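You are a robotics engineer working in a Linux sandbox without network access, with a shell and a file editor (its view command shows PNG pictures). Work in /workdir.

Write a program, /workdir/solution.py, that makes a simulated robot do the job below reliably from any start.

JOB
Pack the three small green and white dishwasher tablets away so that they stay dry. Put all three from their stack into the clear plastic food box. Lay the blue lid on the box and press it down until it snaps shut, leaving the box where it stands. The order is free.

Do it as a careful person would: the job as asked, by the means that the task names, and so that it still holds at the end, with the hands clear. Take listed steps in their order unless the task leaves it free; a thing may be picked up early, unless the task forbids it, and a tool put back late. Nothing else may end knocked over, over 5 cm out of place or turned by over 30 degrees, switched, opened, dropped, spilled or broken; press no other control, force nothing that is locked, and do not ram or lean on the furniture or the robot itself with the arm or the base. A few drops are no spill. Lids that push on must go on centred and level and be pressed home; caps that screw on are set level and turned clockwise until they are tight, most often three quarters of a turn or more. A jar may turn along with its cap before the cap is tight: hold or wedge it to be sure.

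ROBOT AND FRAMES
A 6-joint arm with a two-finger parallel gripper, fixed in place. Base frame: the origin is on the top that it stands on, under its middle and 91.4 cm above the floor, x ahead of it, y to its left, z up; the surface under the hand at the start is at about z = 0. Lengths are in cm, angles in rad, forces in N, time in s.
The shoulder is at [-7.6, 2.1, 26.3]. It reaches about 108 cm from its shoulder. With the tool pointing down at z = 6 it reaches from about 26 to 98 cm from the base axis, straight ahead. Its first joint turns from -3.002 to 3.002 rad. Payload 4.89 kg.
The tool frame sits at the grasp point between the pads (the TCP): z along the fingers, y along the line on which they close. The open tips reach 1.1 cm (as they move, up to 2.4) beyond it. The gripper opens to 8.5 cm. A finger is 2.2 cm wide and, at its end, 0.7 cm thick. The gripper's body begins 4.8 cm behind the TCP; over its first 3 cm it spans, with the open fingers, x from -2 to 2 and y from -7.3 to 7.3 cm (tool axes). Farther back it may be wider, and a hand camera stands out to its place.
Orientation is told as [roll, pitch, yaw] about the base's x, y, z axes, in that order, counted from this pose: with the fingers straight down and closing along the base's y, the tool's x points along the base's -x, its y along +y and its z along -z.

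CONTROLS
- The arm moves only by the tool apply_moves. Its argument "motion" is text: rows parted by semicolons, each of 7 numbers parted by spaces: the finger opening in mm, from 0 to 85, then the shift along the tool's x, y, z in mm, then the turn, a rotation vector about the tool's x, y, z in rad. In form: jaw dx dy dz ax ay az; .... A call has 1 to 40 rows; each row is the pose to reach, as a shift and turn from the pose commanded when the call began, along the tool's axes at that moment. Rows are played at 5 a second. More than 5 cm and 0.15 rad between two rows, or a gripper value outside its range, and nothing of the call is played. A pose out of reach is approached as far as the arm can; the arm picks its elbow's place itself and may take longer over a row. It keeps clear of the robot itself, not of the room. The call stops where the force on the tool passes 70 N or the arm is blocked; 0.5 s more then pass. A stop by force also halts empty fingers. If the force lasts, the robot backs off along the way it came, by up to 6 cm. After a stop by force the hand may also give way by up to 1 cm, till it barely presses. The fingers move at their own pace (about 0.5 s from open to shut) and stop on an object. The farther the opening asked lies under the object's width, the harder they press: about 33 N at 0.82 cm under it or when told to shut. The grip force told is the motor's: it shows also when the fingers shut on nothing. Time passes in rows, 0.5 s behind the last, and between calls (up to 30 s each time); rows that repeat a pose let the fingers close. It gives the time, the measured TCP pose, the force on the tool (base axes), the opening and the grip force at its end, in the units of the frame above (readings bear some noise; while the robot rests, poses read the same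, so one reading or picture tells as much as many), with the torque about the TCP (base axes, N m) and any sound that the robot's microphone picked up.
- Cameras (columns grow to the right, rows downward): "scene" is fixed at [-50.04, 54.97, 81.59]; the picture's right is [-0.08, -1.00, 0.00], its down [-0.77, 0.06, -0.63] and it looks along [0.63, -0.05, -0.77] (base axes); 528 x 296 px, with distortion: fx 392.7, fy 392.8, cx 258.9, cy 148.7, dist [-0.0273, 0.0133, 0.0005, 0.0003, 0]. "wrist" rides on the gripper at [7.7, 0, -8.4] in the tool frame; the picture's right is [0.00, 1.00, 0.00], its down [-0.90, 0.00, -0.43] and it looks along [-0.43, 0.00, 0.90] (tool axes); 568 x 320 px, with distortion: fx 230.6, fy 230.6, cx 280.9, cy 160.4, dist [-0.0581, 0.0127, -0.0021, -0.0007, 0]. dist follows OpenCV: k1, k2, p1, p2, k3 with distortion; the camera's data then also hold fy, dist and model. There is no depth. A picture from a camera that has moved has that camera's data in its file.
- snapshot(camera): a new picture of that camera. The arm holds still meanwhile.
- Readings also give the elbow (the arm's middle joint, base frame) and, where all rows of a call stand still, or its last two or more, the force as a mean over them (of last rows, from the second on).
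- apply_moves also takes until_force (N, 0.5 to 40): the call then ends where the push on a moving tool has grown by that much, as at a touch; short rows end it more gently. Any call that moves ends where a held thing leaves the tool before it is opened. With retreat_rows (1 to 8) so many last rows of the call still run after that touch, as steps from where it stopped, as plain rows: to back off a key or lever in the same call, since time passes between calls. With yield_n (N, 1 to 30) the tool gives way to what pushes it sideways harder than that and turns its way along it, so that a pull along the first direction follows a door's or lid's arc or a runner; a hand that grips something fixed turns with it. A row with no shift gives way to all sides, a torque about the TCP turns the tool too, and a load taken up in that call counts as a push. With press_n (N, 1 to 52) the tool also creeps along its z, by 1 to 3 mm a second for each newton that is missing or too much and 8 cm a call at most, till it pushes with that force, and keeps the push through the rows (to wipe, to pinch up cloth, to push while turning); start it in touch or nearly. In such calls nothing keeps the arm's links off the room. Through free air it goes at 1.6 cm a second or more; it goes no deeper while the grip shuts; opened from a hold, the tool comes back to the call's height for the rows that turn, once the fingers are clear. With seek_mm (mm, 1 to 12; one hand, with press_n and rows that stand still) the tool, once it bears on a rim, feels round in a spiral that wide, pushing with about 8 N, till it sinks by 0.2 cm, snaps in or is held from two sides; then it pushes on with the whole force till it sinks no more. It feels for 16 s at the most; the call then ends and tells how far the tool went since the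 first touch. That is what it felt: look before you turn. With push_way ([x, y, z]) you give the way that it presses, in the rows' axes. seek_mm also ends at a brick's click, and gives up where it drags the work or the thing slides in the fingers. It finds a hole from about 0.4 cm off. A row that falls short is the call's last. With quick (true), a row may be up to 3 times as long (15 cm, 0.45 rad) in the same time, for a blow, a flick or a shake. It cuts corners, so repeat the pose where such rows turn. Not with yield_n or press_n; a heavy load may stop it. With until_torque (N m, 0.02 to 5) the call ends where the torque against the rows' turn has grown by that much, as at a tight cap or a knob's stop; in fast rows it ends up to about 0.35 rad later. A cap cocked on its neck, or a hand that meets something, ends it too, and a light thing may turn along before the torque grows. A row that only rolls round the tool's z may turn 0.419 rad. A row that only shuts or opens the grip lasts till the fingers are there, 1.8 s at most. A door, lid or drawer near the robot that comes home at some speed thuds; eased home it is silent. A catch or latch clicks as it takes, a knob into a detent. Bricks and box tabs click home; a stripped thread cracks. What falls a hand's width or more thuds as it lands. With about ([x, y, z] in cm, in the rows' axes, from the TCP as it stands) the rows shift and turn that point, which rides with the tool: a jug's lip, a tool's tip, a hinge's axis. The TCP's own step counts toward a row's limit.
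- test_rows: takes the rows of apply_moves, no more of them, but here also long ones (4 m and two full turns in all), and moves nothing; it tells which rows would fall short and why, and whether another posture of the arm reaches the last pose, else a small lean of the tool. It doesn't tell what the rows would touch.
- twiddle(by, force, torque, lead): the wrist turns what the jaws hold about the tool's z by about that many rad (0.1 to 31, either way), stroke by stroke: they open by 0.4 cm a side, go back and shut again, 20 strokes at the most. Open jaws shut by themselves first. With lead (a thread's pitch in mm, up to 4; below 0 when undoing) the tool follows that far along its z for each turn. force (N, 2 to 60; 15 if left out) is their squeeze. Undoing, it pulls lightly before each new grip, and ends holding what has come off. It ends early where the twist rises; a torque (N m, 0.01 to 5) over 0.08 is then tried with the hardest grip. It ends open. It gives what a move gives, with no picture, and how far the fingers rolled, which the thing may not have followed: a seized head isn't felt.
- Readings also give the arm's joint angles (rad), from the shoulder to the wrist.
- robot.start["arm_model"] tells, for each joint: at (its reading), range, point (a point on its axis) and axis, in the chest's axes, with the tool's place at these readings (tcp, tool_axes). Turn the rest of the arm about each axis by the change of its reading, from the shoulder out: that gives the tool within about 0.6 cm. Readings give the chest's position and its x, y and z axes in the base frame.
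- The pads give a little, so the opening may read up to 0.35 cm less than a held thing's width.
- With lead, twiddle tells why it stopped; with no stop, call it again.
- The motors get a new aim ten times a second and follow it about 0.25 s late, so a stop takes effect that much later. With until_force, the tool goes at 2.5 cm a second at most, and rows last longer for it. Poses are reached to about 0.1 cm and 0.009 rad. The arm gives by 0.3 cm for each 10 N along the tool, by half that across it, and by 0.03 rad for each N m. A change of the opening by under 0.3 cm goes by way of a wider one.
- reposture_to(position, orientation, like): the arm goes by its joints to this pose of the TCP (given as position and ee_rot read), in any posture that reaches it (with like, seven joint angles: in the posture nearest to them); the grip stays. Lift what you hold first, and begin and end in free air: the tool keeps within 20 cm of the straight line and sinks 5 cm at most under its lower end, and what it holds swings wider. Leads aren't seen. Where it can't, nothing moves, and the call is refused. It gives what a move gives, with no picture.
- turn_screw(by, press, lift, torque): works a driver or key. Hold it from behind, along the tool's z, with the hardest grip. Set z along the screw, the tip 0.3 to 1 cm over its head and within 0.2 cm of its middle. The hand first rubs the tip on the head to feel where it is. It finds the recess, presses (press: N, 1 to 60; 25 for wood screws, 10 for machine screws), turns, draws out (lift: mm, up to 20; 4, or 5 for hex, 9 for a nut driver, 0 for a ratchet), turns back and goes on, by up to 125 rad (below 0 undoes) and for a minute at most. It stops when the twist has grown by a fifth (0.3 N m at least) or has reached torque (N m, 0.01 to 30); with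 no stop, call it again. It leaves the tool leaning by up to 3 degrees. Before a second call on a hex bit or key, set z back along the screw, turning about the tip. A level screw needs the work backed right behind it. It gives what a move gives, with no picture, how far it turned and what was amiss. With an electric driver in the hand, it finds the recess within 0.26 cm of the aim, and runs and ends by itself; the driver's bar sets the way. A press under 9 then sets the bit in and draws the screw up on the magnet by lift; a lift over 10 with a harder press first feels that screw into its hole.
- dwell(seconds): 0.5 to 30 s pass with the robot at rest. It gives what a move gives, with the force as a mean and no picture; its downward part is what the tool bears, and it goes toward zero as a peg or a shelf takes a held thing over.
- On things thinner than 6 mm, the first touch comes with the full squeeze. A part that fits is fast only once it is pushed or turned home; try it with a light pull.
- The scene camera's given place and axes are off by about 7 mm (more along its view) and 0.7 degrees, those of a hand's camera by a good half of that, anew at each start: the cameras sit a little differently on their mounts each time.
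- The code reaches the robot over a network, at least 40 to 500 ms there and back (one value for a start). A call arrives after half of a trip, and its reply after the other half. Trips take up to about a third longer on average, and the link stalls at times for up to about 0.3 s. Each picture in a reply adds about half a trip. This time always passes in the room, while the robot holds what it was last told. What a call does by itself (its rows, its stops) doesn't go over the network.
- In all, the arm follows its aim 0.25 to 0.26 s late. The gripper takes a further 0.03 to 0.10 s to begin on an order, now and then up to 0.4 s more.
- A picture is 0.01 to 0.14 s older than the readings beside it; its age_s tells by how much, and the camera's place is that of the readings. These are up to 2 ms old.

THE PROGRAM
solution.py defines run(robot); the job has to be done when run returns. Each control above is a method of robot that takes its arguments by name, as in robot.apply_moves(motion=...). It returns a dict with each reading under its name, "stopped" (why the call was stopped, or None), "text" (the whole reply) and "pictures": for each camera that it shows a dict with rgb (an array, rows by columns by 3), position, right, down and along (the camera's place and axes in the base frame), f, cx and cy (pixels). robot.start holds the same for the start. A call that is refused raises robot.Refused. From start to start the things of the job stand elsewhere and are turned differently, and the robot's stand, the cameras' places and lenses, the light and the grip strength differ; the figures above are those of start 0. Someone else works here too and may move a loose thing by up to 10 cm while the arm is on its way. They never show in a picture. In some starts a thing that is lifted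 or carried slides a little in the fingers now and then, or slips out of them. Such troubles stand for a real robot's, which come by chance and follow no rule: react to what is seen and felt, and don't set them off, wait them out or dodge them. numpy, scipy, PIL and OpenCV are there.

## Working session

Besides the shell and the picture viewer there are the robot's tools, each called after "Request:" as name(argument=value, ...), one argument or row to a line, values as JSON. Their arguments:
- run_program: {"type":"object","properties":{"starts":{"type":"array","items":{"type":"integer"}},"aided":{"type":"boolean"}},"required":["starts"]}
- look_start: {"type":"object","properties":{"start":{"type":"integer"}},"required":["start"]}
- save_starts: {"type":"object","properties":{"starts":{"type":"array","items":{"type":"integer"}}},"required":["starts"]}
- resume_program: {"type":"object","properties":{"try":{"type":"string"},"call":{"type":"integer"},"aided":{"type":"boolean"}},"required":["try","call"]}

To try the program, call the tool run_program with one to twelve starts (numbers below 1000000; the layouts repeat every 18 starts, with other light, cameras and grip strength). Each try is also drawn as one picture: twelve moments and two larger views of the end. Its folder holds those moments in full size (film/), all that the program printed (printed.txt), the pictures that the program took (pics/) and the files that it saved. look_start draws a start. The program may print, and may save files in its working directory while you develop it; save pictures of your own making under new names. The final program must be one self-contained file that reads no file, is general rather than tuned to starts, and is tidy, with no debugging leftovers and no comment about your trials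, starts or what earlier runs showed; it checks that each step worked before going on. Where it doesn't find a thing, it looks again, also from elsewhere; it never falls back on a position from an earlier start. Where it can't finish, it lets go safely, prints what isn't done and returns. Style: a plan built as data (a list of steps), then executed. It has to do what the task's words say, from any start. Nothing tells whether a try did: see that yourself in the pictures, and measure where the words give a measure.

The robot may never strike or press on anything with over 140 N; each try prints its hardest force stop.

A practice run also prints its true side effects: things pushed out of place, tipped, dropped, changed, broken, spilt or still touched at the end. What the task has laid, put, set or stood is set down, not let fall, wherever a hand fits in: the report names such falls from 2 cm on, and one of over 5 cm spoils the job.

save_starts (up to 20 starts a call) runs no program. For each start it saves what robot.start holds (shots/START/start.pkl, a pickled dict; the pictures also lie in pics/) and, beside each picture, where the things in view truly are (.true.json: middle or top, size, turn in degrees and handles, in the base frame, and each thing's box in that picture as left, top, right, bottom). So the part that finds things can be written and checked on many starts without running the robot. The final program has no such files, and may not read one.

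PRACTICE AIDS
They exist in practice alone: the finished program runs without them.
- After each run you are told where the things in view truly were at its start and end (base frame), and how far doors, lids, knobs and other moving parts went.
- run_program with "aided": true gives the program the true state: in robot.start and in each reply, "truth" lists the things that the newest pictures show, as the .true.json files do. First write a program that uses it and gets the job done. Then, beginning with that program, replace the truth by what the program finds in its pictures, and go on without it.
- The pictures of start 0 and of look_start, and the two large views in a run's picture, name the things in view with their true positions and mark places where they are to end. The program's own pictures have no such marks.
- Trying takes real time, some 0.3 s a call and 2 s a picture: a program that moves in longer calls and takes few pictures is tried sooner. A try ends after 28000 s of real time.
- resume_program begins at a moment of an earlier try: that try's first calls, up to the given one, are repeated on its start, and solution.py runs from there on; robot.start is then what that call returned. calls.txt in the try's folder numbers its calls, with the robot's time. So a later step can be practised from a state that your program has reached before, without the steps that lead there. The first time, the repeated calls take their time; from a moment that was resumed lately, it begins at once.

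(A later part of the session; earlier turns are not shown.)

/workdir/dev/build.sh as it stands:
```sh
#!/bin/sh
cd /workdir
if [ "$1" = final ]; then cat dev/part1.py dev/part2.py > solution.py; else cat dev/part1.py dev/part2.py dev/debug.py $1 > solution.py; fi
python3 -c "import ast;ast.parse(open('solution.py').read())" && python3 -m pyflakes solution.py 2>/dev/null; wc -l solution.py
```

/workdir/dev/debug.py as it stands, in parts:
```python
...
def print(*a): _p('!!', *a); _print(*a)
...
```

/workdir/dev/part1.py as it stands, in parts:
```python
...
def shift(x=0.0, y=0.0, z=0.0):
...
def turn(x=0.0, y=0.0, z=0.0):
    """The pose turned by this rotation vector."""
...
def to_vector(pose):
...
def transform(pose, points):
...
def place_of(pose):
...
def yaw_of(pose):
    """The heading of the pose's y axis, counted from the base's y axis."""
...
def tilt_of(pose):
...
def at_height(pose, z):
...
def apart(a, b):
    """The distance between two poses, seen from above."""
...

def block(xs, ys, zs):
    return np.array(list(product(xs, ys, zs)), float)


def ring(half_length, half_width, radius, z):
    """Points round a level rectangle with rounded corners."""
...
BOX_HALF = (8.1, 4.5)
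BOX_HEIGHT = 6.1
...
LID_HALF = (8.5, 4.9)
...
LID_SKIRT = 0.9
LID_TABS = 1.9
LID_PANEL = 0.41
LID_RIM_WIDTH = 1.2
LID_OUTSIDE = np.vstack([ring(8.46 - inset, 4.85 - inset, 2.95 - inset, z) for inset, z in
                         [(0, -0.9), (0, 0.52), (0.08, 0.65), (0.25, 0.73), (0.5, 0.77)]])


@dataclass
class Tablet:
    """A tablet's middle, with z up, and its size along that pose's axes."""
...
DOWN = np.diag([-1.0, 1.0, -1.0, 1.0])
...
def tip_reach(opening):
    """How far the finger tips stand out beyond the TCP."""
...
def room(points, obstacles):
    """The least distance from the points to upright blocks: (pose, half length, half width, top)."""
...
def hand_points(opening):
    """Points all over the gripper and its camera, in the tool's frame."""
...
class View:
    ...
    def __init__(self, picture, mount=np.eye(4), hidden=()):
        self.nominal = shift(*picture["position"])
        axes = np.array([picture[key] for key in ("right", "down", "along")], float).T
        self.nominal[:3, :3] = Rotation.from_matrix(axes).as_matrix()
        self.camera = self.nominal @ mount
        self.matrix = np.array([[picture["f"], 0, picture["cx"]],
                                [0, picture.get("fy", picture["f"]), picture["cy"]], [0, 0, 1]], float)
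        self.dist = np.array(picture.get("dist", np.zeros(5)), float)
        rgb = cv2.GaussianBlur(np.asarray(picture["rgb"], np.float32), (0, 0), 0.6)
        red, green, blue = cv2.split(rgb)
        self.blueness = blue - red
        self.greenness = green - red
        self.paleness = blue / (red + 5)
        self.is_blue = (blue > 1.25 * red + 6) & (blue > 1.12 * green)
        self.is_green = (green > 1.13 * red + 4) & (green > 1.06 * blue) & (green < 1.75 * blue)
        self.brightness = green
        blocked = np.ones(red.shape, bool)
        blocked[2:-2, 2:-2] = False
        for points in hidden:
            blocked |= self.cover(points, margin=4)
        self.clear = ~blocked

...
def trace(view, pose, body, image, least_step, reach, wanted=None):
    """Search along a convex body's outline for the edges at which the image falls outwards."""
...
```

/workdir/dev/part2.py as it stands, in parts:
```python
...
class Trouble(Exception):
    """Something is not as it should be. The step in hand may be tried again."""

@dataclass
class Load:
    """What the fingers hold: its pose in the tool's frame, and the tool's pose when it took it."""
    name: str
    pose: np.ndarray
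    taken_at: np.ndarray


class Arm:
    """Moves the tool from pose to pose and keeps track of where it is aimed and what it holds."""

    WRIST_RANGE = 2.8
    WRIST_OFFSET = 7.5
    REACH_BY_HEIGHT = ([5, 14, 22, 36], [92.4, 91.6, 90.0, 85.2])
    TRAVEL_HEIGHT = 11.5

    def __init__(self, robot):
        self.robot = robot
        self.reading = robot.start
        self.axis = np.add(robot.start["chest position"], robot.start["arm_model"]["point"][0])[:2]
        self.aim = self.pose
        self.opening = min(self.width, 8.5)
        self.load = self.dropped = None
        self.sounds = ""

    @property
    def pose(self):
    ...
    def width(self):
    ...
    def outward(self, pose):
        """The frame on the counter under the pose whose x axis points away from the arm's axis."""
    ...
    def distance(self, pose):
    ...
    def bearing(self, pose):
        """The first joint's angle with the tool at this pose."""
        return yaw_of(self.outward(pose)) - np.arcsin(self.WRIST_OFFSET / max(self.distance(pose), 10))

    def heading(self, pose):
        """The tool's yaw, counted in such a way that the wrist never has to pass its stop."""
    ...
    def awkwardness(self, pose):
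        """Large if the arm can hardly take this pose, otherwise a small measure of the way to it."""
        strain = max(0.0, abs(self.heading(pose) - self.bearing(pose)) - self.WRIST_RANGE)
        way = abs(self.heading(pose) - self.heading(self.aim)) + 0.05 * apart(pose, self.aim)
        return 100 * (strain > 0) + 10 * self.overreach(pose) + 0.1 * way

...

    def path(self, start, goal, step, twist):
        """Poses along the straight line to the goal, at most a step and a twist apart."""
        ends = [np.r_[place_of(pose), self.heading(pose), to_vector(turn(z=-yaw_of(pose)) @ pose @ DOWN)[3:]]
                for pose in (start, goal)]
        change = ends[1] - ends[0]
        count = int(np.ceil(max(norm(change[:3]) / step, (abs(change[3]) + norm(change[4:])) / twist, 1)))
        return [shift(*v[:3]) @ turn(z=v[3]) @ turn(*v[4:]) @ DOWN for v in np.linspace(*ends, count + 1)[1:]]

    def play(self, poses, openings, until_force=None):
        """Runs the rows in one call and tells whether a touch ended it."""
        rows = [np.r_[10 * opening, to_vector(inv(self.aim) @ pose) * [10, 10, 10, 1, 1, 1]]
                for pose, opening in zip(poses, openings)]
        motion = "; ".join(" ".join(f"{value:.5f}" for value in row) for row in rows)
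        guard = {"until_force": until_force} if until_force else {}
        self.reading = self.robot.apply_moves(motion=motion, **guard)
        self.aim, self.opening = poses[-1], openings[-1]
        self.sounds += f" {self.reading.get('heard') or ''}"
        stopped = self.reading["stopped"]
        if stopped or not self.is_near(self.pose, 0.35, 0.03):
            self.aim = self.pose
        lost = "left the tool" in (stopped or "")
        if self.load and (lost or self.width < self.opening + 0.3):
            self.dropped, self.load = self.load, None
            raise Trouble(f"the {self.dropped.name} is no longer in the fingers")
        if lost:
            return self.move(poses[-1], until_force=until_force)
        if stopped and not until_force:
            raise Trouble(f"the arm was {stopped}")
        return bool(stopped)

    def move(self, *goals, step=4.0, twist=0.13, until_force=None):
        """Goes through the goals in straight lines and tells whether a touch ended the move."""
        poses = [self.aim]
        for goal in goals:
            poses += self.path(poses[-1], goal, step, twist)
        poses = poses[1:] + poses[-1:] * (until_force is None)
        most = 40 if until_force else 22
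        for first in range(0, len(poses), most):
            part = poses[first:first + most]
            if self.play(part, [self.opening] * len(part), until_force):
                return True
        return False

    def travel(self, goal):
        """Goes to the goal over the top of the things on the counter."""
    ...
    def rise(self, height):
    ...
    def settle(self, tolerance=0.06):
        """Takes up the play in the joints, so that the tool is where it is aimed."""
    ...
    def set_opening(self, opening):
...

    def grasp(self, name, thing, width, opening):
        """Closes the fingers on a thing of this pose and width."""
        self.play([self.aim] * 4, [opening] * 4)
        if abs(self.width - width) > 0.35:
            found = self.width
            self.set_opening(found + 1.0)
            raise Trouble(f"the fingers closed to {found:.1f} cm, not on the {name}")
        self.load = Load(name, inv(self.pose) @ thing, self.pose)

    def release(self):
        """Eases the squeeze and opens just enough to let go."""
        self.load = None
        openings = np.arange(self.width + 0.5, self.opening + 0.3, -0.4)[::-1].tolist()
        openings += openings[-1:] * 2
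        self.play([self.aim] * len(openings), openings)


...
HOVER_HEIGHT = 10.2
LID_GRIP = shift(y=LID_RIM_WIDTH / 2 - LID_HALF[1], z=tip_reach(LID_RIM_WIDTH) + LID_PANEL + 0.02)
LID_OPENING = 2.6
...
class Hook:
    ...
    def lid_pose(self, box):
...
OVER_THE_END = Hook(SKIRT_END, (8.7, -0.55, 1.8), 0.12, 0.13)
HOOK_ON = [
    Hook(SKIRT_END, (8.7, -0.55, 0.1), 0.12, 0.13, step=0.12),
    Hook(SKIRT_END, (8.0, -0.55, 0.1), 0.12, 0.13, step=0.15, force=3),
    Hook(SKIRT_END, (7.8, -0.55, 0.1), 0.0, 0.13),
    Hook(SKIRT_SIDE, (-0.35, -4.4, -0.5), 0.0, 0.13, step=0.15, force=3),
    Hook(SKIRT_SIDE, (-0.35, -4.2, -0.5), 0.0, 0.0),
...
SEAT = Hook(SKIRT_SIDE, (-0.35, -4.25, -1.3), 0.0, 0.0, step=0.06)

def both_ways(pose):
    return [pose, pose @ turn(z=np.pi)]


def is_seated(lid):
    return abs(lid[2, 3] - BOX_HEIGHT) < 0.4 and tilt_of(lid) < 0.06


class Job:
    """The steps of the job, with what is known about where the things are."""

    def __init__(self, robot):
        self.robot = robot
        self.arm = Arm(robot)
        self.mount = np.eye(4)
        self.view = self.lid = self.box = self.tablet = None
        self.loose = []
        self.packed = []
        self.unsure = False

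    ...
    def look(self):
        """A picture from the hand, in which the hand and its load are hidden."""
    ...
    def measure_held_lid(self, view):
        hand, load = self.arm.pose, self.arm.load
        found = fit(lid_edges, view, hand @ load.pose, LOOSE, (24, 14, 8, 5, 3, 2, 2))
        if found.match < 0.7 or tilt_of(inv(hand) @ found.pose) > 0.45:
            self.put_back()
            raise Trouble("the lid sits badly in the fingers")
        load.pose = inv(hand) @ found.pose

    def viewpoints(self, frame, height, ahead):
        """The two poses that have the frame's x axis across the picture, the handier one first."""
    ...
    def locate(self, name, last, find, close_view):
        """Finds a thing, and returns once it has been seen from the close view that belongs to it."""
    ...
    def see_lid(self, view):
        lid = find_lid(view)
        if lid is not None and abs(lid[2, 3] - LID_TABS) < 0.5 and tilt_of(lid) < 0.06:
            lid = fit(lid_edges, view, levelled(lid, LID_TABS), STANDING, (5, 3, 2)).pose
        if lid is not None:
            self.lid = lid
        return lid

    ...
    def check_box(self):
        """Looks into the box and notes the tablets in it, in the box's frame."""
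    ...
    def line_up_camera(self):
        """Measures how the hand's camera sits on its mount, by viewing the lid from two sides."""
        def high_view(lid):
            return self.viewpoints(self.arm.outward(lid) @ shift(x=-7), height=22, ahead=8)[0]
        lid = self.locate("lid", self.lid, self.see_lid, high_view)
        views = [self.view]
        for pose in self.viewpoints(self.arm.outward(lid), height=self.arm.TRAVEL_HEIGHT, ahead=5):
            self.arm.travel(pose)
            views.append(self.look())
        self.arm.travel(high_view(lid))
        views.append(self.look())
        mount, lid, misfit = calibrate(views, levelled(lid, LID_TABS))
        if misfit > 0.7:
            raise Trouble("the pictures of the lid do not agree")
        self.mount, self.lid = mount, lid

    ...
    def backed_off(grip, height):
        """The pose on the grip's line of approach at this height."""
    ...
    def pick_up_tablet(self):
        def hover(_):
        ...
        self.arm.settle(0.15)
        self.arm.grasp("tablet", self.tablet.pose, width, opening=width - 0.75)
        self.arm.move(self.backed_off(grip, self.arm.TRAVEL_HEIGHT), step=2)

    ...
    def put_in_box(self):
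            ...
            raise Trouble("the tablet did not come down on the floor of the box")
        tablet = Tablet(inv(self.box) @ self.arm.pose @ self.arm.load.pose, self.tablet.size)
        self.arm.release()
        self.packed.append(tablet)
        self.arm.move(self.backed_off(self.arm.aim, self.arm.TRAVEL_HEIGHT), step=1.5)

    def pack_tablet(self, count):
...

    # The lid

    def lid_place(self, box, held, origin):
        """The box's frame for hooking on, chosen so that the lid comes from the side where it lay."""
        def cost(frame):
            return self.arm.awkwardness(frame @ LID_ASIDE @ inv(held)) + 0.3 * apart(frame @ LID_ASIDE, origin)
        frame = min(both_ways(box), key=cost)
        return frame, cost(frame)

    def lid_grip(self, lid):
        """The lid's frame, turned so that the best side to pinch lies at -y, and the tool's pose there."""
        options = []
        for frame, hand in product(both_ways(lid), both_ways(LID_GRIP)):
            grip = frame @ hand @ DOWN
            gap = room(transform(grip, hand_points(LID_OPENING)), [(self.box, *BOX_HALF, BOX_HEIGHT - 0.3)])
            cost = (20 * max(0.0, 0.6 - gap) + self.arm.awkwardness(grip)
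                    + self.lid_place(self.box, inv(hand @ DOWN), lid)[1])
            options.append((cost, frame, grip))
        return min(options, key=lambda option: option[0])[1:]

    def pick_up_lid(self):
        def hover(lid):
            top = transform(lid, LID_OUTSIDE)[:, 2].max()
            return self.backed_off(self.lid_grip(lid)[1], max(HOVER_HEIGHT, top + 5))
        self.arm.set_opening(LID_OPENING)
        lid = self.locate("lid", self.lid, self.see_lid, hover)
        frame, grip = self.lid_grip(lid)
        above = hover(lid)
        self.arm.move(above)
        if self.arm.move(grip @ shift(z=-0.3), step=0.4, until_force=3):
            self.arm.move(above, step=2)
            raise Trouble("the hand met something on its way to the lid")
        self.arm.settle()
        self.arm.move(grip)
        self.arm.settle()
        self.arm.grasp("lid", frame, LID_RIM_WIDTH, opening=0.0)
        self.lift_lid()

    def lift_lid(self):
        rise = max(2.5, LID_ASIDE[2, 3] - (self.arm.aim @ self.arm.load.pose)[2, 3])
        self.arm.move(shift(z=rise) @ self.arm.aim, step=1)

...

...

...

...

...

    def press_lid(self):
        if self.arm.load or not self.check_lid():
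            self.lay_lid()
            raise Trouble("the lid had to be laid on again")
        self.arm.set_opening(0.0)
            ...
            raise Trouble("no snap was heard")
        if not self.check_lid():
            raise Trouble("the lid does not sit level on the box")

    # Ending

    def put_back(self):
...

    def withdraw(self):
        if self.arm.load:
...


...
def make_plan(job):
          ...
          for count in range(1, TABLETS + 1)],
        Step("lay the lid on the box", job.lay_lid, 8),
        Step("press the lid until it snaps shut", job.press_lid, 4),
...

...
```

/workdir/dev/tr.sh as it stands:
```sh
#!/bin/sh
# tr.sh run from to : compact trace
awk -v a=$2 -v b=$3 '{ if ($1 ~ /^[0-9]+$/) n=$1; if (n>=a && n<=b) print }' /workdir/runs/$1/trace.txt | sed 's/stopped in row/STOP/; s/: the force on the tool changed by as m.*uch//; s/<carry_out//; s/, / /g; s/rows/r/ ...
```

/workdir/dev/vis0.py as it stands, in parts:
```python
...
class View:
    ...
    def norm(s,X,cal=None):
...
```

```bash
cd /workdir; cp dev/part2.py dev/part2_rim.py; cp dev/part1.py dev/part1_rim.py; python3 - <<'E'
import re
p='dev/part2.py'; s=open(p).read()
def rep(a,b,cnt=1):
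    global s
    assert s.count(a)>=1,a
    s=s.replace(a,b) if cnt==0 else s.replace(a,b,cnt)
def between(a,b,new):
    global s
    i=s.index(a); j=s.index(b,i)
    s=s[:i]+new+s[j:]
rep('''    """What the fingers hold: its pose in the tool's frame, and the tool's pose when it took it."""
    name: str
    pose: np.ndarray
    taken_at: np.ndarray
''','''    """What the fingers hold: its pose in the tool's frame, and the pose from which it was taken."""
    name: str
    pose: np.ndarray
    origin: np.ndarray
''')
rep('''    WRIST_RANGE = 2.8
    WRIST_OFFSET = 7.5
''','')
rep('''        self.aim = self.pose
        self.opening = min(self.width, 8.5)
        self.load = self.dropped = None
''','''        self.aim = self.pose
        self.wrist_range = robot.start["arm_model"]["range"][-1][1]
        self.wrist_offset = self.distance(self.aim) * np.sin(yaw_of(self.outward(self.aim)) - robot.start["joint angles"][0])
        self.opening = min(self.width, 8.5)
        self.load = None
''')
rep("np.arcsin(self.WRIST_OFFSET / max(self.distance(pose), 10))","np.arcsin(self.wrist_offset / max(self.distance(pose), 20))")
rep('''        strain = max(0.0, abs(self.heading(pose) - self.bearing(pose)) - self.WRIST_RANGE)
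''','''        spare = self.wrist_range - abs(self.heading(pose) - self.bearing(pose))
''')
rep("return 100 * (strain > 0) + 10","return 100 * (spare < 0.015) + (spare < 0.2) + 10")
between("    def path(self","    def play(self",'''    def path(self, start, goal, step, twist):
        """Poses, at most a step and a twist apart, that take the tool or its load straight to the goal."""
        pivot = shift(*place_of(self.load.pose)) if self.load else np.eye(4)
        ends = [np.r_[place_of(pose @ pivot), self.heading(pose), to_vector(turn(z=-yaw_of(pose)) @ pose @ DOWN)[3:]]
                for pose in (start, goal)]
        change = ends[1] - ends[0]
        count = int(np.ceil(max(norm(change[:3]) / step, (abs(change[3]) + norm(change[4:])) / twist, 1)))
        return [shift(*v[:3]) @ turn(z=v[3]) @ turn(*v[4:]) @ DOWN @ inv(pivot)
                for v in np.linspace(*ends, count + 1)[1:]]

''')
rep('''            self.dropped, self.load = self.load, None
            raise Trouble(f"the {self.dropped.name} is no longer in the fingers")
''','''            name, self.load = self.load.name, None
            raise Trouble(f"the {name} is no longer in the fingers")
''')
rep("def move(self, *goals, step=4.0,","def move(self, *goals, step=3.5,")
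between("    def grasp(self","    def release(self",'''    def grasp(self, name, thing, width):
        """Closes the fingers firmly on a thing of this pose and width."""
        self.play([self.aim] * 4, [max(0.0, width - 1.2)] * 4)
        if abs(self.width - width) > 0.35:
            found = self.width
            self.set_opening(found + 1.0)
            raise Trouble(f"the fingers closed to {found:.1f} cm, not on the {name}")
        self.load = Load(name, inv(self.pose) @ thing, thing)

''')
rep('''self.arm.grasp("tablet", self.tablet.pose, width, opening=width - 0.75)''','''self.arm.grasp("tablet", self.tablet.pose, width)''')
between("LID_GRIP = shift","@dataclass\nclass Hook",'''

@dataclass
class LidGrip:
    """A way to hold the lid. The poses are the tool's, in the lid's frame."""
    pose: np.ndarray
    entry: np.ndarray
    width: float
    opening: float
    cost: float


TAB_PINCH = shift(x=-LID_HALF[0] - 1.0, z=tip_reach(LID_TAB_WIDTH) - LID_TABS + 0.4) @ turn(z=np.pi) @ DOWN
RIM_PINCH = shift(y=LID_RIM_WIDTH / 2 - LID_HALF[1], z=tip_reach(LID_RIM_WIDTH) + LID_PANEL + 0.02) @ DOWN
BY_TAB = LidGrip(TAB_PINCH, TAB_PINCH @ shift(x=-0.65), LID_TAB_WIDTH, opening=5.8, cost=0)
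BY_RIM = [LidGrip(pose, pose @ shift(z=-0.3), LID_RIM_WIDTH, opening=2.6, cost=5) for pose in both_ways(RIM_PINCH)]


''')
between("def both_ways(pose):","class Job:",'''def is_seated(lid):
    return abs(lid[2, 3] - BOX_HEIGHT) < 0.33 and tilt_of(lid) < 0.04


def is_standing(lid):
    return abs(lid[2, 3] - LID_TABS) < 0.5 and tilt_of(lid) < 0.06


''')
rep("self.view = self.lid = self.box = self.tablet = None","self.view = self.lid = self.lid_home = self.box = self.tablet = None")
rep('''            self.put_back()
            raise Trouble("the lid sits badly in the fingers")''','''            raise Trouble("the lid sits badly in the fingers")''')
rep("if lid is not None and abs(lid[2, 3] - LID_TABS) < 0.5 and tilt_of(lid) < 0.06:","if lid is not None and is_standing(lid):")
rep("self.mount, self.lid = mount, lid","self.mount, self.lid, self.lid_home = mount, lid, lid")
between("    # The lid\n","    def press_lid(self)",'''    # The lid

    def check_lid(self):
        """Finds the lid from right over its middle."""
        def over(lid):
            return self.viewpoints(lid, height=max(15.0, lid[2, 3] + 10), ahead=6)[0]
        return self.locate("lid", self.lid, self.see_lid, over)

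    def lid_grip(self, lid):
        """The best way to take the lid at this pose: its cost, the grip and the lid's frame for it."""
        options = []
        for grip, frame in product([BY_TAB, *BY_RIM], both_ways(lid)):
            hand = transform(frame @ grip.entry, hand_points(grip.opening))
            gap = min(room(hand, [(self.box, *BOX_HALF, BOX_HEIGHT - 0.3)]), hand[:, 2].min() + 0.4)
            options.append((grip.cost + 20 * max(0.0, 0.6 - gap) + self.arm.awkwardness(frame @ grip.pose), grip, frame))
        return min(options, key=lambda option: option[0])

    def pick_up_lid(self):
        _, grip, frame = self.lid_grip(self.check_lid())
        above = self.backed_off(frame @ grip.entry, max(HOVER_HEIGHT, transform(frame, LID_BODY)[:, 2].max() + 5))
        self.arm.set_opening(grip.opening)
        self.arm.travel(above)
        if self.arm.move(frame @ grip.entry, step=0.4, until_force=3):
            self.arm.move(above, step=2)
            raise Trouble("the hand met something on its way to the lid")
        self.arm.settle()
        if grip is BY_TAB:
            self.ease_onto_tab(frame @ grip.pose)
            frame = self.arm.pose @ inv(grip.pose)
        else:
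            self.arm.move(frame @ grip.pose)
            self.arm.settle()
        self.arm.grasp("lid", frame, grip.width)

    def ease_onto_tab(self, pinch):
        """The tab is thin, so the fingers nudge the lid and stay against it while they close slowly."""
        self.arm.move(pinch @ shift(x=0.25), step=0.12)
        openings = BY_TAB.opening - 0.35 * np.array([0, 1, 1, 2, 2, 3, 3])
        self.arm.play([self.arm.aim @ shift(x=0.04 * k) for k in range(len(openings))], openings)

    def carry_lid(self, place):
        """Takes the lid to just over this pose, no higher on the way than the box requires."""
        goal = place @ inv(self.arm.load.pose)
        body = np.vstack([transform(self.arm.load.pose, LID_BODY), hand_points(self.arm.width)])
        for headroom in (1.0, BOX_HEIGHT + 2.5):
            lifted, over = (shift(z=max(1.0, headroom - transform(pose, body)[:, 2].min())) @ pose
                            for pose in (self.arm.aim, goal))
            if all(room(transform(pose, body), [(self.box, *BOX_HALF, BOX_HEIGHT)]) > 0
                   for pose in self.arm.path(lifted, over, step=2, twist=0.2)):
                break
        self.arm.move(lifted, step=1)
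        self.arm.move(over, step=2.5)

    def clear_place(self):
        """A place for the held lid, by its first one, from which it can be taken by a tab."""
        def cost(place):
            return (self.lid_grip(place)[0] + self.arm.awkwardness(place @ inv(self.arm.load.pose))
                    + 0.1 * apart(place, self.lid_home))
        return min((side for out, angle in product((0, 3, 6), (-0.3, 0.3)) for side in
                    both_ways(self.arm.outward(self.lid_home) @ shift(x=out, z=LID_TABS) @ turn(z=angle))), key=cost)

    def hook_lid_on(self):
        load = self.arm.load

        def tool_pose(hook, box):
            return hook.lid_pose(box) @ inv(load.pose)

        def follow(hook):
            goal = tool_pose(hook, box)
            touched = self.arm.move(goal, step=hook.step, twist=0.011, until_force=hook.force)
            return touched, self.arm.pose[2, 3] - goal[2, 3]
        box = min(both_ways(self.box), key=lambda side: self.arm.awkwardness(tool_pose(SEAT, side)))
        self.carry_lid(OVER_THE_END.lid_pose(box))
        self.look()
        self.arm.move(tool_pose(OVER_THE_END, box), step=1, twist=0.05)
        self.arm.settle()
        self.arm.sounds = ""
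        hooked = all(follow(hook)[1] < 0.6 for hook in HOOK_ON) and follow(SEAT)[0]
        self.look()
        if not ("snap" in self.arm.sounds or hooked and is_seated(self.arm.pose @ load.pose)):
            raise Trouble("the lid did not come down over the box's rim")
        self.lid = self.let_go()

    def lay_lid(self):
        """A lid that cannot be taken from the counter by a tab is first stood where it can."""
        if self.unsure and is_seated(self.check_lid()):
            return
        if not (is_standing(self.lid) and self.lid_grip(self.lid)[1] is BY_TAB):
            self.pick_up_lid()
            self.put_back()
        self.check_box()
        self.pick_up_lid()
        self.hook_lid_on()

''')
rep('''        if self.arm.load or not self.check_lid():
            self.lay_lid()
''','''        if not is_seated(self.check_lid()):
            self.lay_lid()
''')
rep('''        if not self.check_lid():
            raise Trouble("the lid does not''','''        if not is_seated(self.check_lid()):
            raise Trouble("the lid does not''')
between("    # Ending\n","    def withdraw(self)",'''    # Letting go

    def let_go(self):
        """Opens the fingers, backs away and gives the pose at which the load was left."""
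        place = self.arm.pose @ self.arm.load.pose
        by_tab = self.arm.width > LID_TAB_WIDTH - 0.5
        self.arm.release()
        free = self.arm.aim @ shift(x=-0.4 * by_tab)
        self.arm.move(free, self.backed_off(free, self.arm.TRAVEL_HEIGHT + 1), step=1.5)
        return place

    def put_back(self):
        """Sets the load down: a tablet where it was taken from, the lid on a clear place."""
        load = self.arm.load
        place = self.clear_place() if load.name == "lid" else load.origin
        down = place @ inv(load.pose)
        if load.name == "lid":
            self.carry_lid(place)
            self.lid = place
        else:
            self.arm.travel(at_height(down, self.arm.TRAVEL_HEIGHT))
        if not self.arm.move(shift(z=0.8) @ down, step=0.4, until_force=2):
            self.arm.move(shift(z=-0.3) @ down, step=0.1, until_force=1.5)
        self.let_go()

    def recover(self):
        """After a mishap a held lid is set down, and an empty hand begins its search from high up."""
        if self.arm.load and self.arm.load.name == "lid":
            self.put_back()
        if not self.arm.load:
            self.unsure = True
            self.arm.rise(20)

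''')
rep('''        tablet = Tablet(inv(self.box) @ self.arm.pose @ self.arm.load.pose, self.tablet.size)
        self.arm.release()
        self.packed.append(tablet)
        self.arm.move(self.backed_off(self.arm.aim, self.arm.TRAVEL_HEIGHT), step=1.5)
''','''        self.packed.append(Tablet(inv(self.box) @ self.let_go(), self.tablet.size))
''')
rep('job.lay_lid, 8)','job.lay_lid, 10)')
open(p,'w').write(s)

p='dev/part1.py'; s=open(p).read()
rep('''def block(xs''','''def both_ways(pose):
    return [pose, pose @ turn(z=np.pi)]


def block(xs''')
rep('''LID_RIM_WIDTH = 1.2
''','''LID_RIM_WIDTH = 1.2
LID_TAB_WIDTH = 5.0
''')
rep('''(0.5, 0.77)]])
''','''(0.5, 0.77)]])
LID_BODY = np.vstack([ring(*LID_HALF, 2.95, z) for z in (-LID_TABS, 0.8)]
                     + [block(np.linspace(-8.5, 8.5, 9), np.linspace(-4.5, 4.5, 5), [-LID_SKIRT])[5:-5]])
''')
rep("        self.brightness = green\n","")
open(p,'w').write(s)
E
python3 - <<'E'
import pickle
s=pickle.load(open('/workdir/shots/4/start.pkl','rb')); print(list(s.keys()))
E
dev/build.sh
```

```text
['stopped', 'text', 't', 'position', 'ee_rot', 'wrist_force', 'moment', 'gripper_width', 'gripper_force', 'joint angles', 'elbow', 'chest position', 'chest axes', 'pictures', 'arm_model']
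1200 solution.py
```

```bash
cd /workdir; for s in 1 3 4 5; do echo start $s $(grep "grasp<pick_up" runs/012_start$s/trace.txt | head -4| awk '{print $(NF-1), $NF}' | tr '\n' ';'); done
```

```text
start 1 2.6 23.5;2.64 23.6;2.62 23.2;1.18 30.1;
start 3 2.59 26.2;2.61 25.6;1.92 0.1;2.9 0.0;
start 4 2.66 20.6;2.6 20.3;1.88 0.1;2.81 0.1;
start 5 2.59 16.0;2.66 15.7;2.6 16.0;1.2 19.8;
```

Request:
run_program(
  starts=[4,2],
  aided=true,
)

```text
start 4: the program ran to its end; ended at 184 s after 109 calls; force stops 0; side effects: none; picture: runs/020_start4/film.png
truly, at the start (base frame, cm): dishwasher tablet middle [4.0, 40.0, 4.0], turned -90.0 degrees; food box top [2.3, 62.2, 0.4], turned -30.0 degrees; dishwasher tablet middle [4.0, 40.0, 2.4], turned -90.0 degrees; dishwasher tablet middle [4.0, 40.0, 0.8], turned -90.0 degrees; food box middle [2.3, 62.2, 3.0], turned -30.0 degrees; dish brush middle [19.5, 27.0, 2.0], turned -87.0 degrees
truly, at the end (base frame, cm): dishwasher tablet middle [6.3, 60.2, 1.2], turned -122.0 degrees; food box top [2.4, 62.6, 0.4], turned -31.0 degrees; dishwasher tablet middle [-1.5, 65.0, 1.2], turned -121.0 degrees; dishwasher tablet middle [2.5, 62.8, 1.2], turned -121.0 degrees; food box middle [2.4, 62.6, 3.0], turned -31.0 degrees; lid middle [2.4, 62.6, 5.9], turned -31.0 degrees; dinner plate middle [29.5, 58.5, 1.3], turned -90.0 degrees; cereal bowl middle [25.0, 81.0, 3.4], turned -90.0 degrees; dishwasher program dial middle [-7.2, 64.8, -13.7], turned to 0.0 degrees (shut 0.0, open 240.0); dishwasher power button middle [-6.3, 70.8, -14.3], slid to -0.0 (shut 0.0, open 0.2); teacup middle [31.5, 38.5, 3.1], turned 160.0 degrees
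truly, parts that move: dishwasher program dial turns from 0 (shut) to 240 (open) degrees: 0 at the start, 0 to 0 on the way, 0 at the end; dishwasher power button slides from 0 (shut) to 2 (open) mm: -0 at the start, -0 to -0 on the way, -0 at the end; kitchen scale tare button slides from 0 (shut) to 2 (open) mm: -0 at the start, -0 to -0 on the way, -0 at the end; end drawer slides from 0 (shut) to 420 (open) mm: 0 at the start, 0 to 0 on the way, 0 at the end; kettle switch turns from 0 (shut) to 14 (open) degrees: 0 at the start, 0 to 0 on the way, 0 at the end; dial turns from 0 (shut) to 355 (open) degrees: 0 at the start, 0 to 0 on the way, 0 at the end
The tablets are packed and the lid is shut.

start 2: the program ran to its end; ended at 195 s after 104 calls; force stops 0; side effects: none; picture: runs/020_start2/film.png
truly, at the start (base frame, cm): dishwasher tablet middle [31.1, 32.5, 4.0], turned -135.0 degrees; food box top [44.0, 54.3, 0.4], turned 151.0 degrees; dishwasher tablet middle [31.1, 32.5, 2.4], turned -135.0 degrees; dishwasher tablet middle [31.1, 32.5, 0.8], turned -135.0 degrees; food box middle [44.0, 54.3, 3.0], turned 151.0 degrees
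truly, at the end (base frame, cm): food box middle [44.3, 53.8, 3.0], turned 151.0 degrees; lid middle [44.3, 53.8, 5.9], turned -29.0 degrees; cereal bowl middle [75.0, 46.7, 3.4], turned -135.0 degrees; dinner plate middle [62.2, 27.6, 1.3], turned -135.0 degrees
truly, parts that move: dishwasher program dial turns from 0 (shut) to 240 (open) degrees: 0 at the start, 0 to 0 on the way, 0 at the end; kitchen scale tare button slides from 0 (shut) to 2 (open) mm: -0 at the start, -0 to -0 on the way, -0 at the end; end drawer slides from 0 (shut) to 420 (open) mm: 0 at the start, 0 to 0 on the way, 0 at the end; kettle switch turns from 0 (shut) to 14 (open) degrees: 0 at the start, 0 to 0 on the way, 0 at the end
The tablets are packed and the lid is shut.
```

```bash
cd /workdir; grep -h "grasp<pick_up" runs/020_start[24]/trace.txt | awk '{print $(NF-1), $NF}' | tr '\n' ';'; echo; for r in 020_start4 020_start2; do dev/tr.sh $r 76 400 190 | grep -v "see_box\|settle" | sed 's/dish \[[^]]*\] [-0-9.]* t[0-9]* | //g; s/<lay_lid//; s/<hook_lid_on//' | cut -c1-170; done
```

```text
2.6 26.7;2.61 26.8;2.6 26.6;4.99 25.4;2.6 20.5;2.6 20.7;2.63 20.9;4.98 19.5;
76 t123 move<travel<locate 3 r  [4.96 66.04 12.41] [-0.004 0.009 1.032] [0.1 -0.4 0.1] 3.15 0.1  
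77 PIC 17 wrist food [2.6 62.1 3.0] -31.0 t0 | lid [4.0 83.0 1.8] -90.0 t0
     check_box ['(-0.03 -0.11 1.50 y-89.9 t0.0)' '(4.47 -0.05 1.35 y89.5 t0.0)' '(-4.55 0.11 1.26 y89.0 t0.0)']
78 t126 move<travel<locate 9 r  [5.62 83.08 14.69] [-0.008 -0.003 -0.007] [-0.3 -0.6 -0.9] 3.15 0.1  
79 PIC 18 wrist food [2.6 62.1 3.0] -31.0 t0 | lid [4.0 83.0 1.8] -90.0 t0
     see_lid (4.03 82.95 1.90 y89.8 t0.0)
80 t127 set_opening<pick_up_lid 3 r  [5.66 83.12 14.7] [-0.007 -0.003 -0.005] [0.0 -0.3 -0.4] 5.92 0.0  
81 t130 move<travel<pick_up_lid 15 r  [4.2 92.25 11.81] [0.002 -0.007 1.473] [0.1 1.1 0.0] 5.92 0.1  [('out of reach approached as far as the arm can' 'row 13 (row 13: jo
82 t136 move<pick_up_lid 24 r 3 [4.18 92.73 3.39] [0.004 -0.003 1.551] [-0.7 0.5 0.5] 5.92 0.1  [('out of reach approached as far as the arm can' 'row 23 (row 23: joint 3
83 t138 move<ease_onto_tab<pick_up_lid 10 r  [4.12 92.23 2.44] [0.004 -0.004 1.569] [0.5 -0.4 0.0] 5.92 0.0  
84 t140 ease_onto_tab<pick_up_lid 7 r  [4.12 92.02 2.41] [-0.001 -0.005 1.567] [-0.4 -0.5 0.2] 4.98 3.6  
85 t142 grasp<pick_up_lid 4 r  [4.12 92.02 2.41] [-0.001 -0.004 1.567] [-0.2 -0.3 0.5] 4.98 19.5  
86 t144 move<carry_lid 10 r  [4.03 91.96 11.15] [-0.001 -0.005 1.567] [-0.6 -0.6 -0.9] 4.98 19.6  
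87 t147 move<carry_lid 11 r  [-5.14 65.44 13.54] [-0.134 -0.117 2.623] [0.8 -0.8 -0.6] 4.98 20.1  
88 PIC 19 wrist food [2.6 62.1 3.0] -31.0 t0 | lid [2.6 61.1 11.9] -30.0 t10
     measure_held_lid ([-9.191 0.021 -0.49 0.004 -0.005 3.133] '(2.76 60.98 11.98 y-31.1 t10.0)')
89 t149 move 4 r  [-4.97 65.36 11.18] [-0.14 -0.113 2.632] [-0.6 -0.8 0.2] 4.98 20.0  
92 t154 move<follow<<genexpr> 15 r 1.2 [-5.13 65.41 9.6] [-0.133 -0.118 2.632] [0.4 1.6 -0.2] 4.98 19.6  
93 t155 move<follow<<genexpr> 5 r 3 [-5.69 65.81 9.64] [-0.133 -0.119 2.63] [0.0 -0.6 -0.1] 4.98 19.5  
94 t158 move<follow<<genexpr> 11 r 1.2 [-5.98 66.28 7.56] [-0.133 -0.003 2.614] [-0.3 -0.7 -1.4] 4.98 19.4  
95 t160 move<follow<<genexpr> 5 r 3 [-5.57 66.87 7.54] [-0.133 -0.004 2.613] [0.3 -0.6 -0.2] 4.98 19.3  
96 t163 move<follow<<genexpr> 12 r 1.2 [-5.43 67.22 7.05] [-0.003 -0.007 2.611] [1.1 -0.6 -0.3] 4.98 19.7  
97 t164 move<follow 14 r 1.2 [-5.43 67.22 7.04] [-0.003 -0.005 2.611] [0.0 0.6 0.1] 4.98 19.3 STOP 2 a 
98 PIC 20 wrist food [2.4 62.6 3.0] -31.0 t0 | lid [2.4 62.6 6.1] -31.0 t0
     measure_held_lid ([-9.231 0.042 -0.879 0.007 -0.009 3.131] '(2.51 62.52 6.11 y-31.0 t0.1)')
99 t166 release<let_go 6 r  [-5.41 67.32 6.99] [-0.002 -0.005 2.609] [0.0 0.4 0.5] 5.55 0.1  
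100 t168 move<let_go 6 r  [-5.71 67.46 12.39] [-0.002 -0.005 2.609] [0.7 -0.5 0.0] 5.55 0.0  
101 t171 move<travel<locate 14 r  [1.64 61.05 16.05] [0.0 -0.001 -2.112] [-0.3 0.1 0.7] 5.55 0.1  
102 PIC 21 wrist food [2.4 62.6 3.0] -31.0 t0 | lid [2.4 62.6 6.1] -31.0 t0
     see_lid (2.39 62.64 6.14 y-31.0 t0.0)
103 t173 set_opening<press_lid 3 r  [1.63 61.05 16.04] [0.002 -0.001 -2.112] [-0.6 0.5 0.1] 0.0 17.2  
104 t174 move<press_lid 5 r  [2.46 62.68 9.52] [0.002 -0.001 -2.112] [0.5 -0.3 -1.1] 0.0 16.9  
105 t180 move<press_lid 35 r 20 [2.5 62.7 8.78] [0.002 -0.001 -2.112] [0.6 0.6 2.0] 0.0 11.1 STOP 24  [('heard' 'snap')]
106 t181 move<press_lid 3 r  [2.35 62.67 10.26] [0.002 -0.001 -2.112] [-0.5 -0.4 -0.3] 0.0 17.5  
107 t182 move<travel<locate 4 r  [1.37 61.26 16.16] [0.002 -0.001 -2.112] [0.2 0.0 0.8] 0.0 16.9  
108 PIC 22 wrist food [2.4 62.6 3.0] -31.0 t0 | lid [2.4 62.6 5.9] -31.0 t0
     see_lid (2.41 62.65 6.04 y-31.0 t0.0)
109 t184 move<rise<withdraw 6 r  [1.45 61.18 24.82] [0.002 -0.001 -2.112] [-0.4 1.1 -0.5] 0.0 17.1  
!! The tablets are packed and the lid is shut.
79 t146 move<ease_onto_tab<pick_up_lid 9 r  [55.0 56.35 2.45] [0.005 0.0 -2.361] [0.0 -0.2 -0.6] 5.84 0.1  
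80 t148 ease_onto_tab<pick_up_lid 7 r  [55.16 56.51 2.47] [-0.004 -0.005 -2.362] [0.4 0.1 0.0] 4.99 5.7  
81 t150 grasp<pick_up_lid 4 r  [55.16 56.51 2.48] [-0.004 -0.003 -2.362] [0.6 -0.4 0.5] 4.99 25.4  
82 t152 move<carry_lid 10 r  [55.3 56.47 11.07] [-0.004 -0.005 -2.362] [-0.4 0.1 0.2] 4.99 25.0  
83 t156 move<carry_lid 17 r  [52.34 50.78 13.55] [-0.131 -0.115 -0.494] [-0.6 0.9 0.1] 4.99 25.1  
84 PIC 19 wrist food [44.1 54.2 3.0] 151.0 t0 | lid [44.3 54.9 11.9] -28.0 t10
     measure_held_lid ([-9.154 -0.012 -0.531 -0.008 0.008 -3.134] '(44.35 54.99 11.98 y-28.7 t9.6)')
85 t158 move 4 r  [52.09 50.97 11.42] [-0.131 -0.124 -0.495] [-0.3 0.0 -0.5] 4.99 24.9  
87 t162 move<follow<<genexpr> 15 r 1.2 [51.83 50.98 9.7] [-0.131 -0.124 -0.504] [-0.9 0.9 -0.3] 4.99 25.0  
88 t164 move<follow<<genexpr> 5 r 3 [52.5 50.64 9.69] [-0.131 -0.122 -0.504] [0.1 -0.4 0.4] 4.99 25.0  
89 t167 move<follow<<genexpr> 11 r 1.2 [52.69 50.18 7.76] [-0.138 -0.001 -0.522] [0.2 0.4 0.0] 4.99 24.9  
90 t168 move<follow<<genexpr> 5 r 3 [52.38 49.6 7.7] [-0.136 -0.003 -0.522] [1.0 -0.1 0.1] 4.99 25.8  
91 t171 move<follow<<genexpr> 12 r 1.2 [52.21 49.19 7.05] [-0.008 -0.002 -0.524] [0.0 -0.8 0.2] 4.99 24.9  
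92 t174 move<follow 14 r 1.2 [52.2 49.21 6.69] [-0.007 0.0 -0.524] [-1.0 -0.2 0.3] 4.99 25.6 STOP 9 a 
93 PIC 20 wrist food [44.2 53.7 3.0] 151.0 t0 | lid [44.3 53.7 6.1] -29.0 t0
     measure_held_lid ([-9.093 -0.007 -0.507 -0.007 -0.002 -3.133] '(44.32 53.75 6.18 y-29.5 t0.5)')
94 t176 release<let_go 6 r  [52.2 49.2 6.68] [-0.003 -0.006 -0.524] [-0.1 -0.6 -0.1] 5.58 0.0  
95 t178 move<let_go 6 r  [52.54 49.03 12.44] [-0.003 -0.006 -0.524] [-0.1 0.7 0.4] 5.58 0.1  
96 t181 move<travel<locate 14 r  [43.41 52.18 16.08] [0.002 0.002 -2.084] [-0.2 0.4 0.8] 5.58 0.1  
97 PIC 21 wrist food [44.2 53.7 3.0] 151.0 t0 | lid [44.3 53.7 6.1] -29.0 t0
     see_lid (44.30 53.73 6.10 y-29.4 t0.0)
98 t183 set_opening<press_lid 3 r  [43.41 52.18 16.07] [0.0 0.002 -2.084] [-0.8 -0.4 -0.1] 0.01 21.7  
99 t185 move<press_lid 6 r  [44.28 53.69 9.49] [0.0 0.002 -2.084] [0.1 1.5 0.1] 0.01 22.1  
100 t190 move<press_lid 35 r 20 [44.31 53.77 8.77] [0.0 0.002 -2.084] [-0.6 0.0 2.1] 0.01 17.1 STOP 24  [('heard' 'snap')]
101 t192 move<press_lid 3 r  [44.22 53.68 10.33] [0.0 0.002 -2.084] [0.0 -0.1 0.4] 0.01 21.7  
102 t193 move<travel<locate 4 r  [43.38 52.13 16.07] [0.003 -0.002 -2.084] [-0.7 -1.0 0.0] 0.01 22.2  
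103 PIC 22 wrist food [44.3 53.8 3.0] 151.0 t0 | lid [44.3 53.8 5.9] -29.0 t0
     see_lid (44.35 53.79 6.01 y-29.4 t0.0)
104 t195 move<rise<withdraw 6 r  [43.33 52.13 24.93] [0.003 -0.002 -2.084] [0.6 -1.1 0.2] 0.01 21.8  
!! The tablets are packed and the lid is shut.
```

View /workdir/runs/020_start4/film.png

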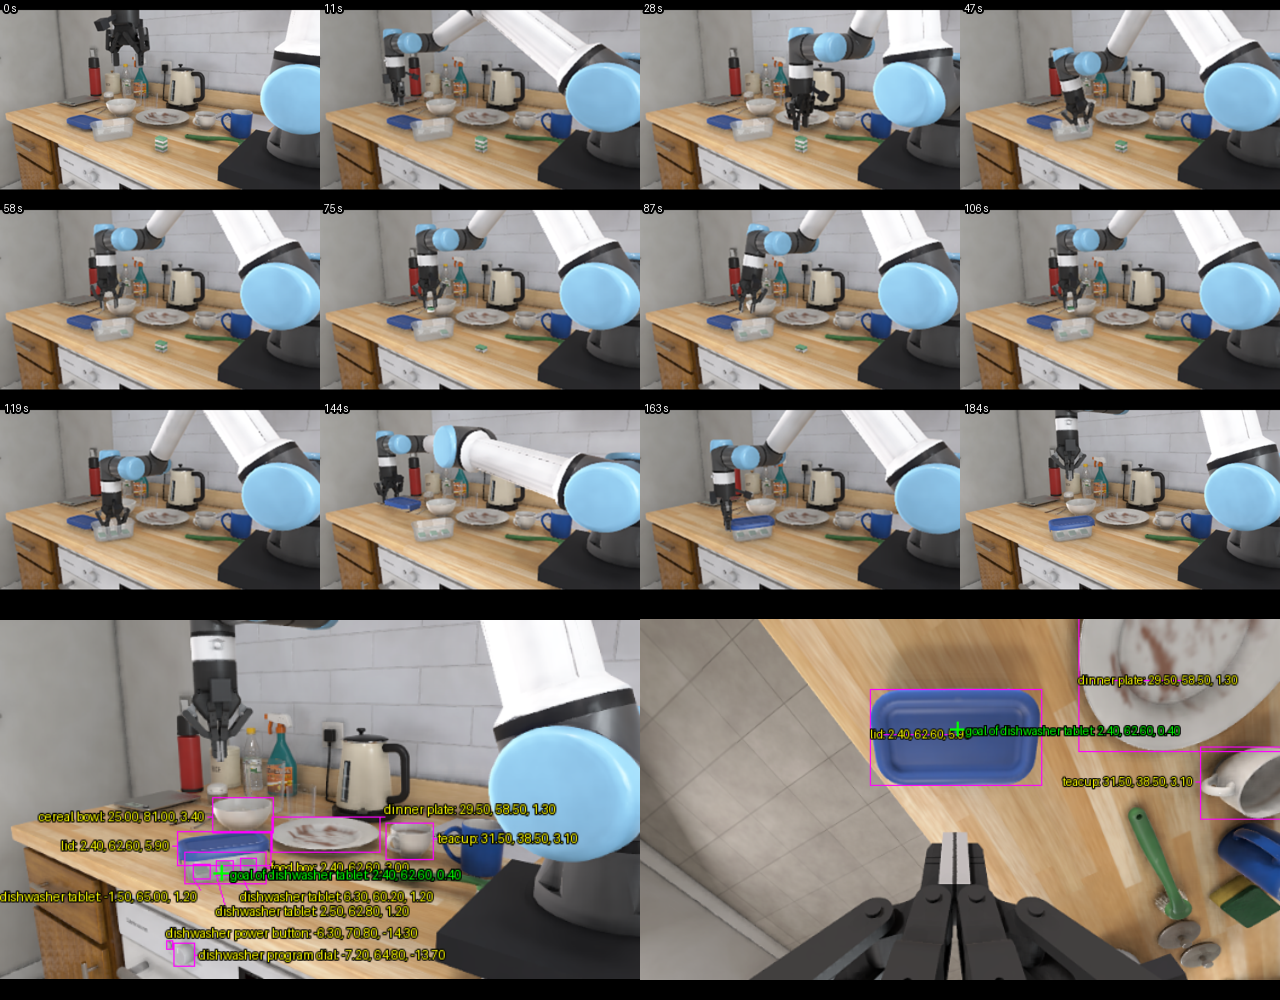

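```bash
cd /workdir; cat > dev/ed.py <<'E'
class Ed:
    def __init__(s,p): s.p='/workdir/dev/'+p; s.s=open(s.p).read()
    def rep(s,a,b):
        assert s.s.count(a)==1,(s.s.count(a),a)
        s.s=s.s.replace(a,b); return s
    def between(s,a,b,new):
        i=s.s.index(a); j=s.s.index(b,i); s.s=s.s[:i]+new+s.s[j:]; return s
    def save(s): open(s.p,'w').write(s.s)
E
cd dev; python3 - <<'E'
from ed import Ed
e=Ed('part2.py')
e.rep("shift(x=-LID_HALF[0] - 1.0, z=","shift(x=-LID_HALF[0] - 0.7, z=").rep("TAB_PINCH @ shift(x=-0.65)","TAB_PINCH @ shift(x=-0.95)").rep("pinch @ shift(x=0.25), step=0.12","pinch @ shift(x=0.15), step=0.12")
e.rep('''            options.append((grip.cost + 20 * max(0.0, 0.6 - gap) + self.arm.awkwardness(frame @ grip.pose), grip, frame))
''','''            strain = self.arm.awkwardness(at_height(frame @ grip.entry, self.arm.TRAVEL_HEIGHT))
            options.append((grip.cost + 20 * max(0.0, 0.6 - gap) + strain, grip, frame))
''')
e.save()
E
./build.sh
cat > sm.py <<'E'
import sys,re,glob,pickle,os
# summary of runs: troubles, snap, final truth
for d in sorted(sum((glob.glob('/workdir/runs/%s_start*'%a) for a in sys.argv[1:]),[]),key=lambda d:(d.split('/')[-1][:3],int(d.split('start')[-1]))):
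    t=open(d+'/trace.txt').read() if os.path.exists(d+'/trace.txt') else ''
    calls=re.findall(r'^(\d+) t(\d+)',t,re.M)
    held=re.findall(r'measure_held_lid \(\[([^\]]*)\]',t)
    h=['z%.1f p%.2f'%(float(x.split(',')[2]),max(abs(float(x.split(',')[3])),abs(float(x.split(',')[4])))*2/3.14) for x in held]
    print(d.split('/')[-1],calls[-1] if calls else '','oor',t.count('out of reach'),'snap',t.count("'snap'"),'thud',t.count('thud'),h)
    n=0
    for line in t.split('\n'):
        m=re.match(r'(\d+) ',line)
        if m: n=m.group(1)
        if line.startswith('!!') and 'are packed' not in line: print('    ',n,line[3:].replace('While trying to ','')[:150])
E
```

```text
1201 solution.py
```

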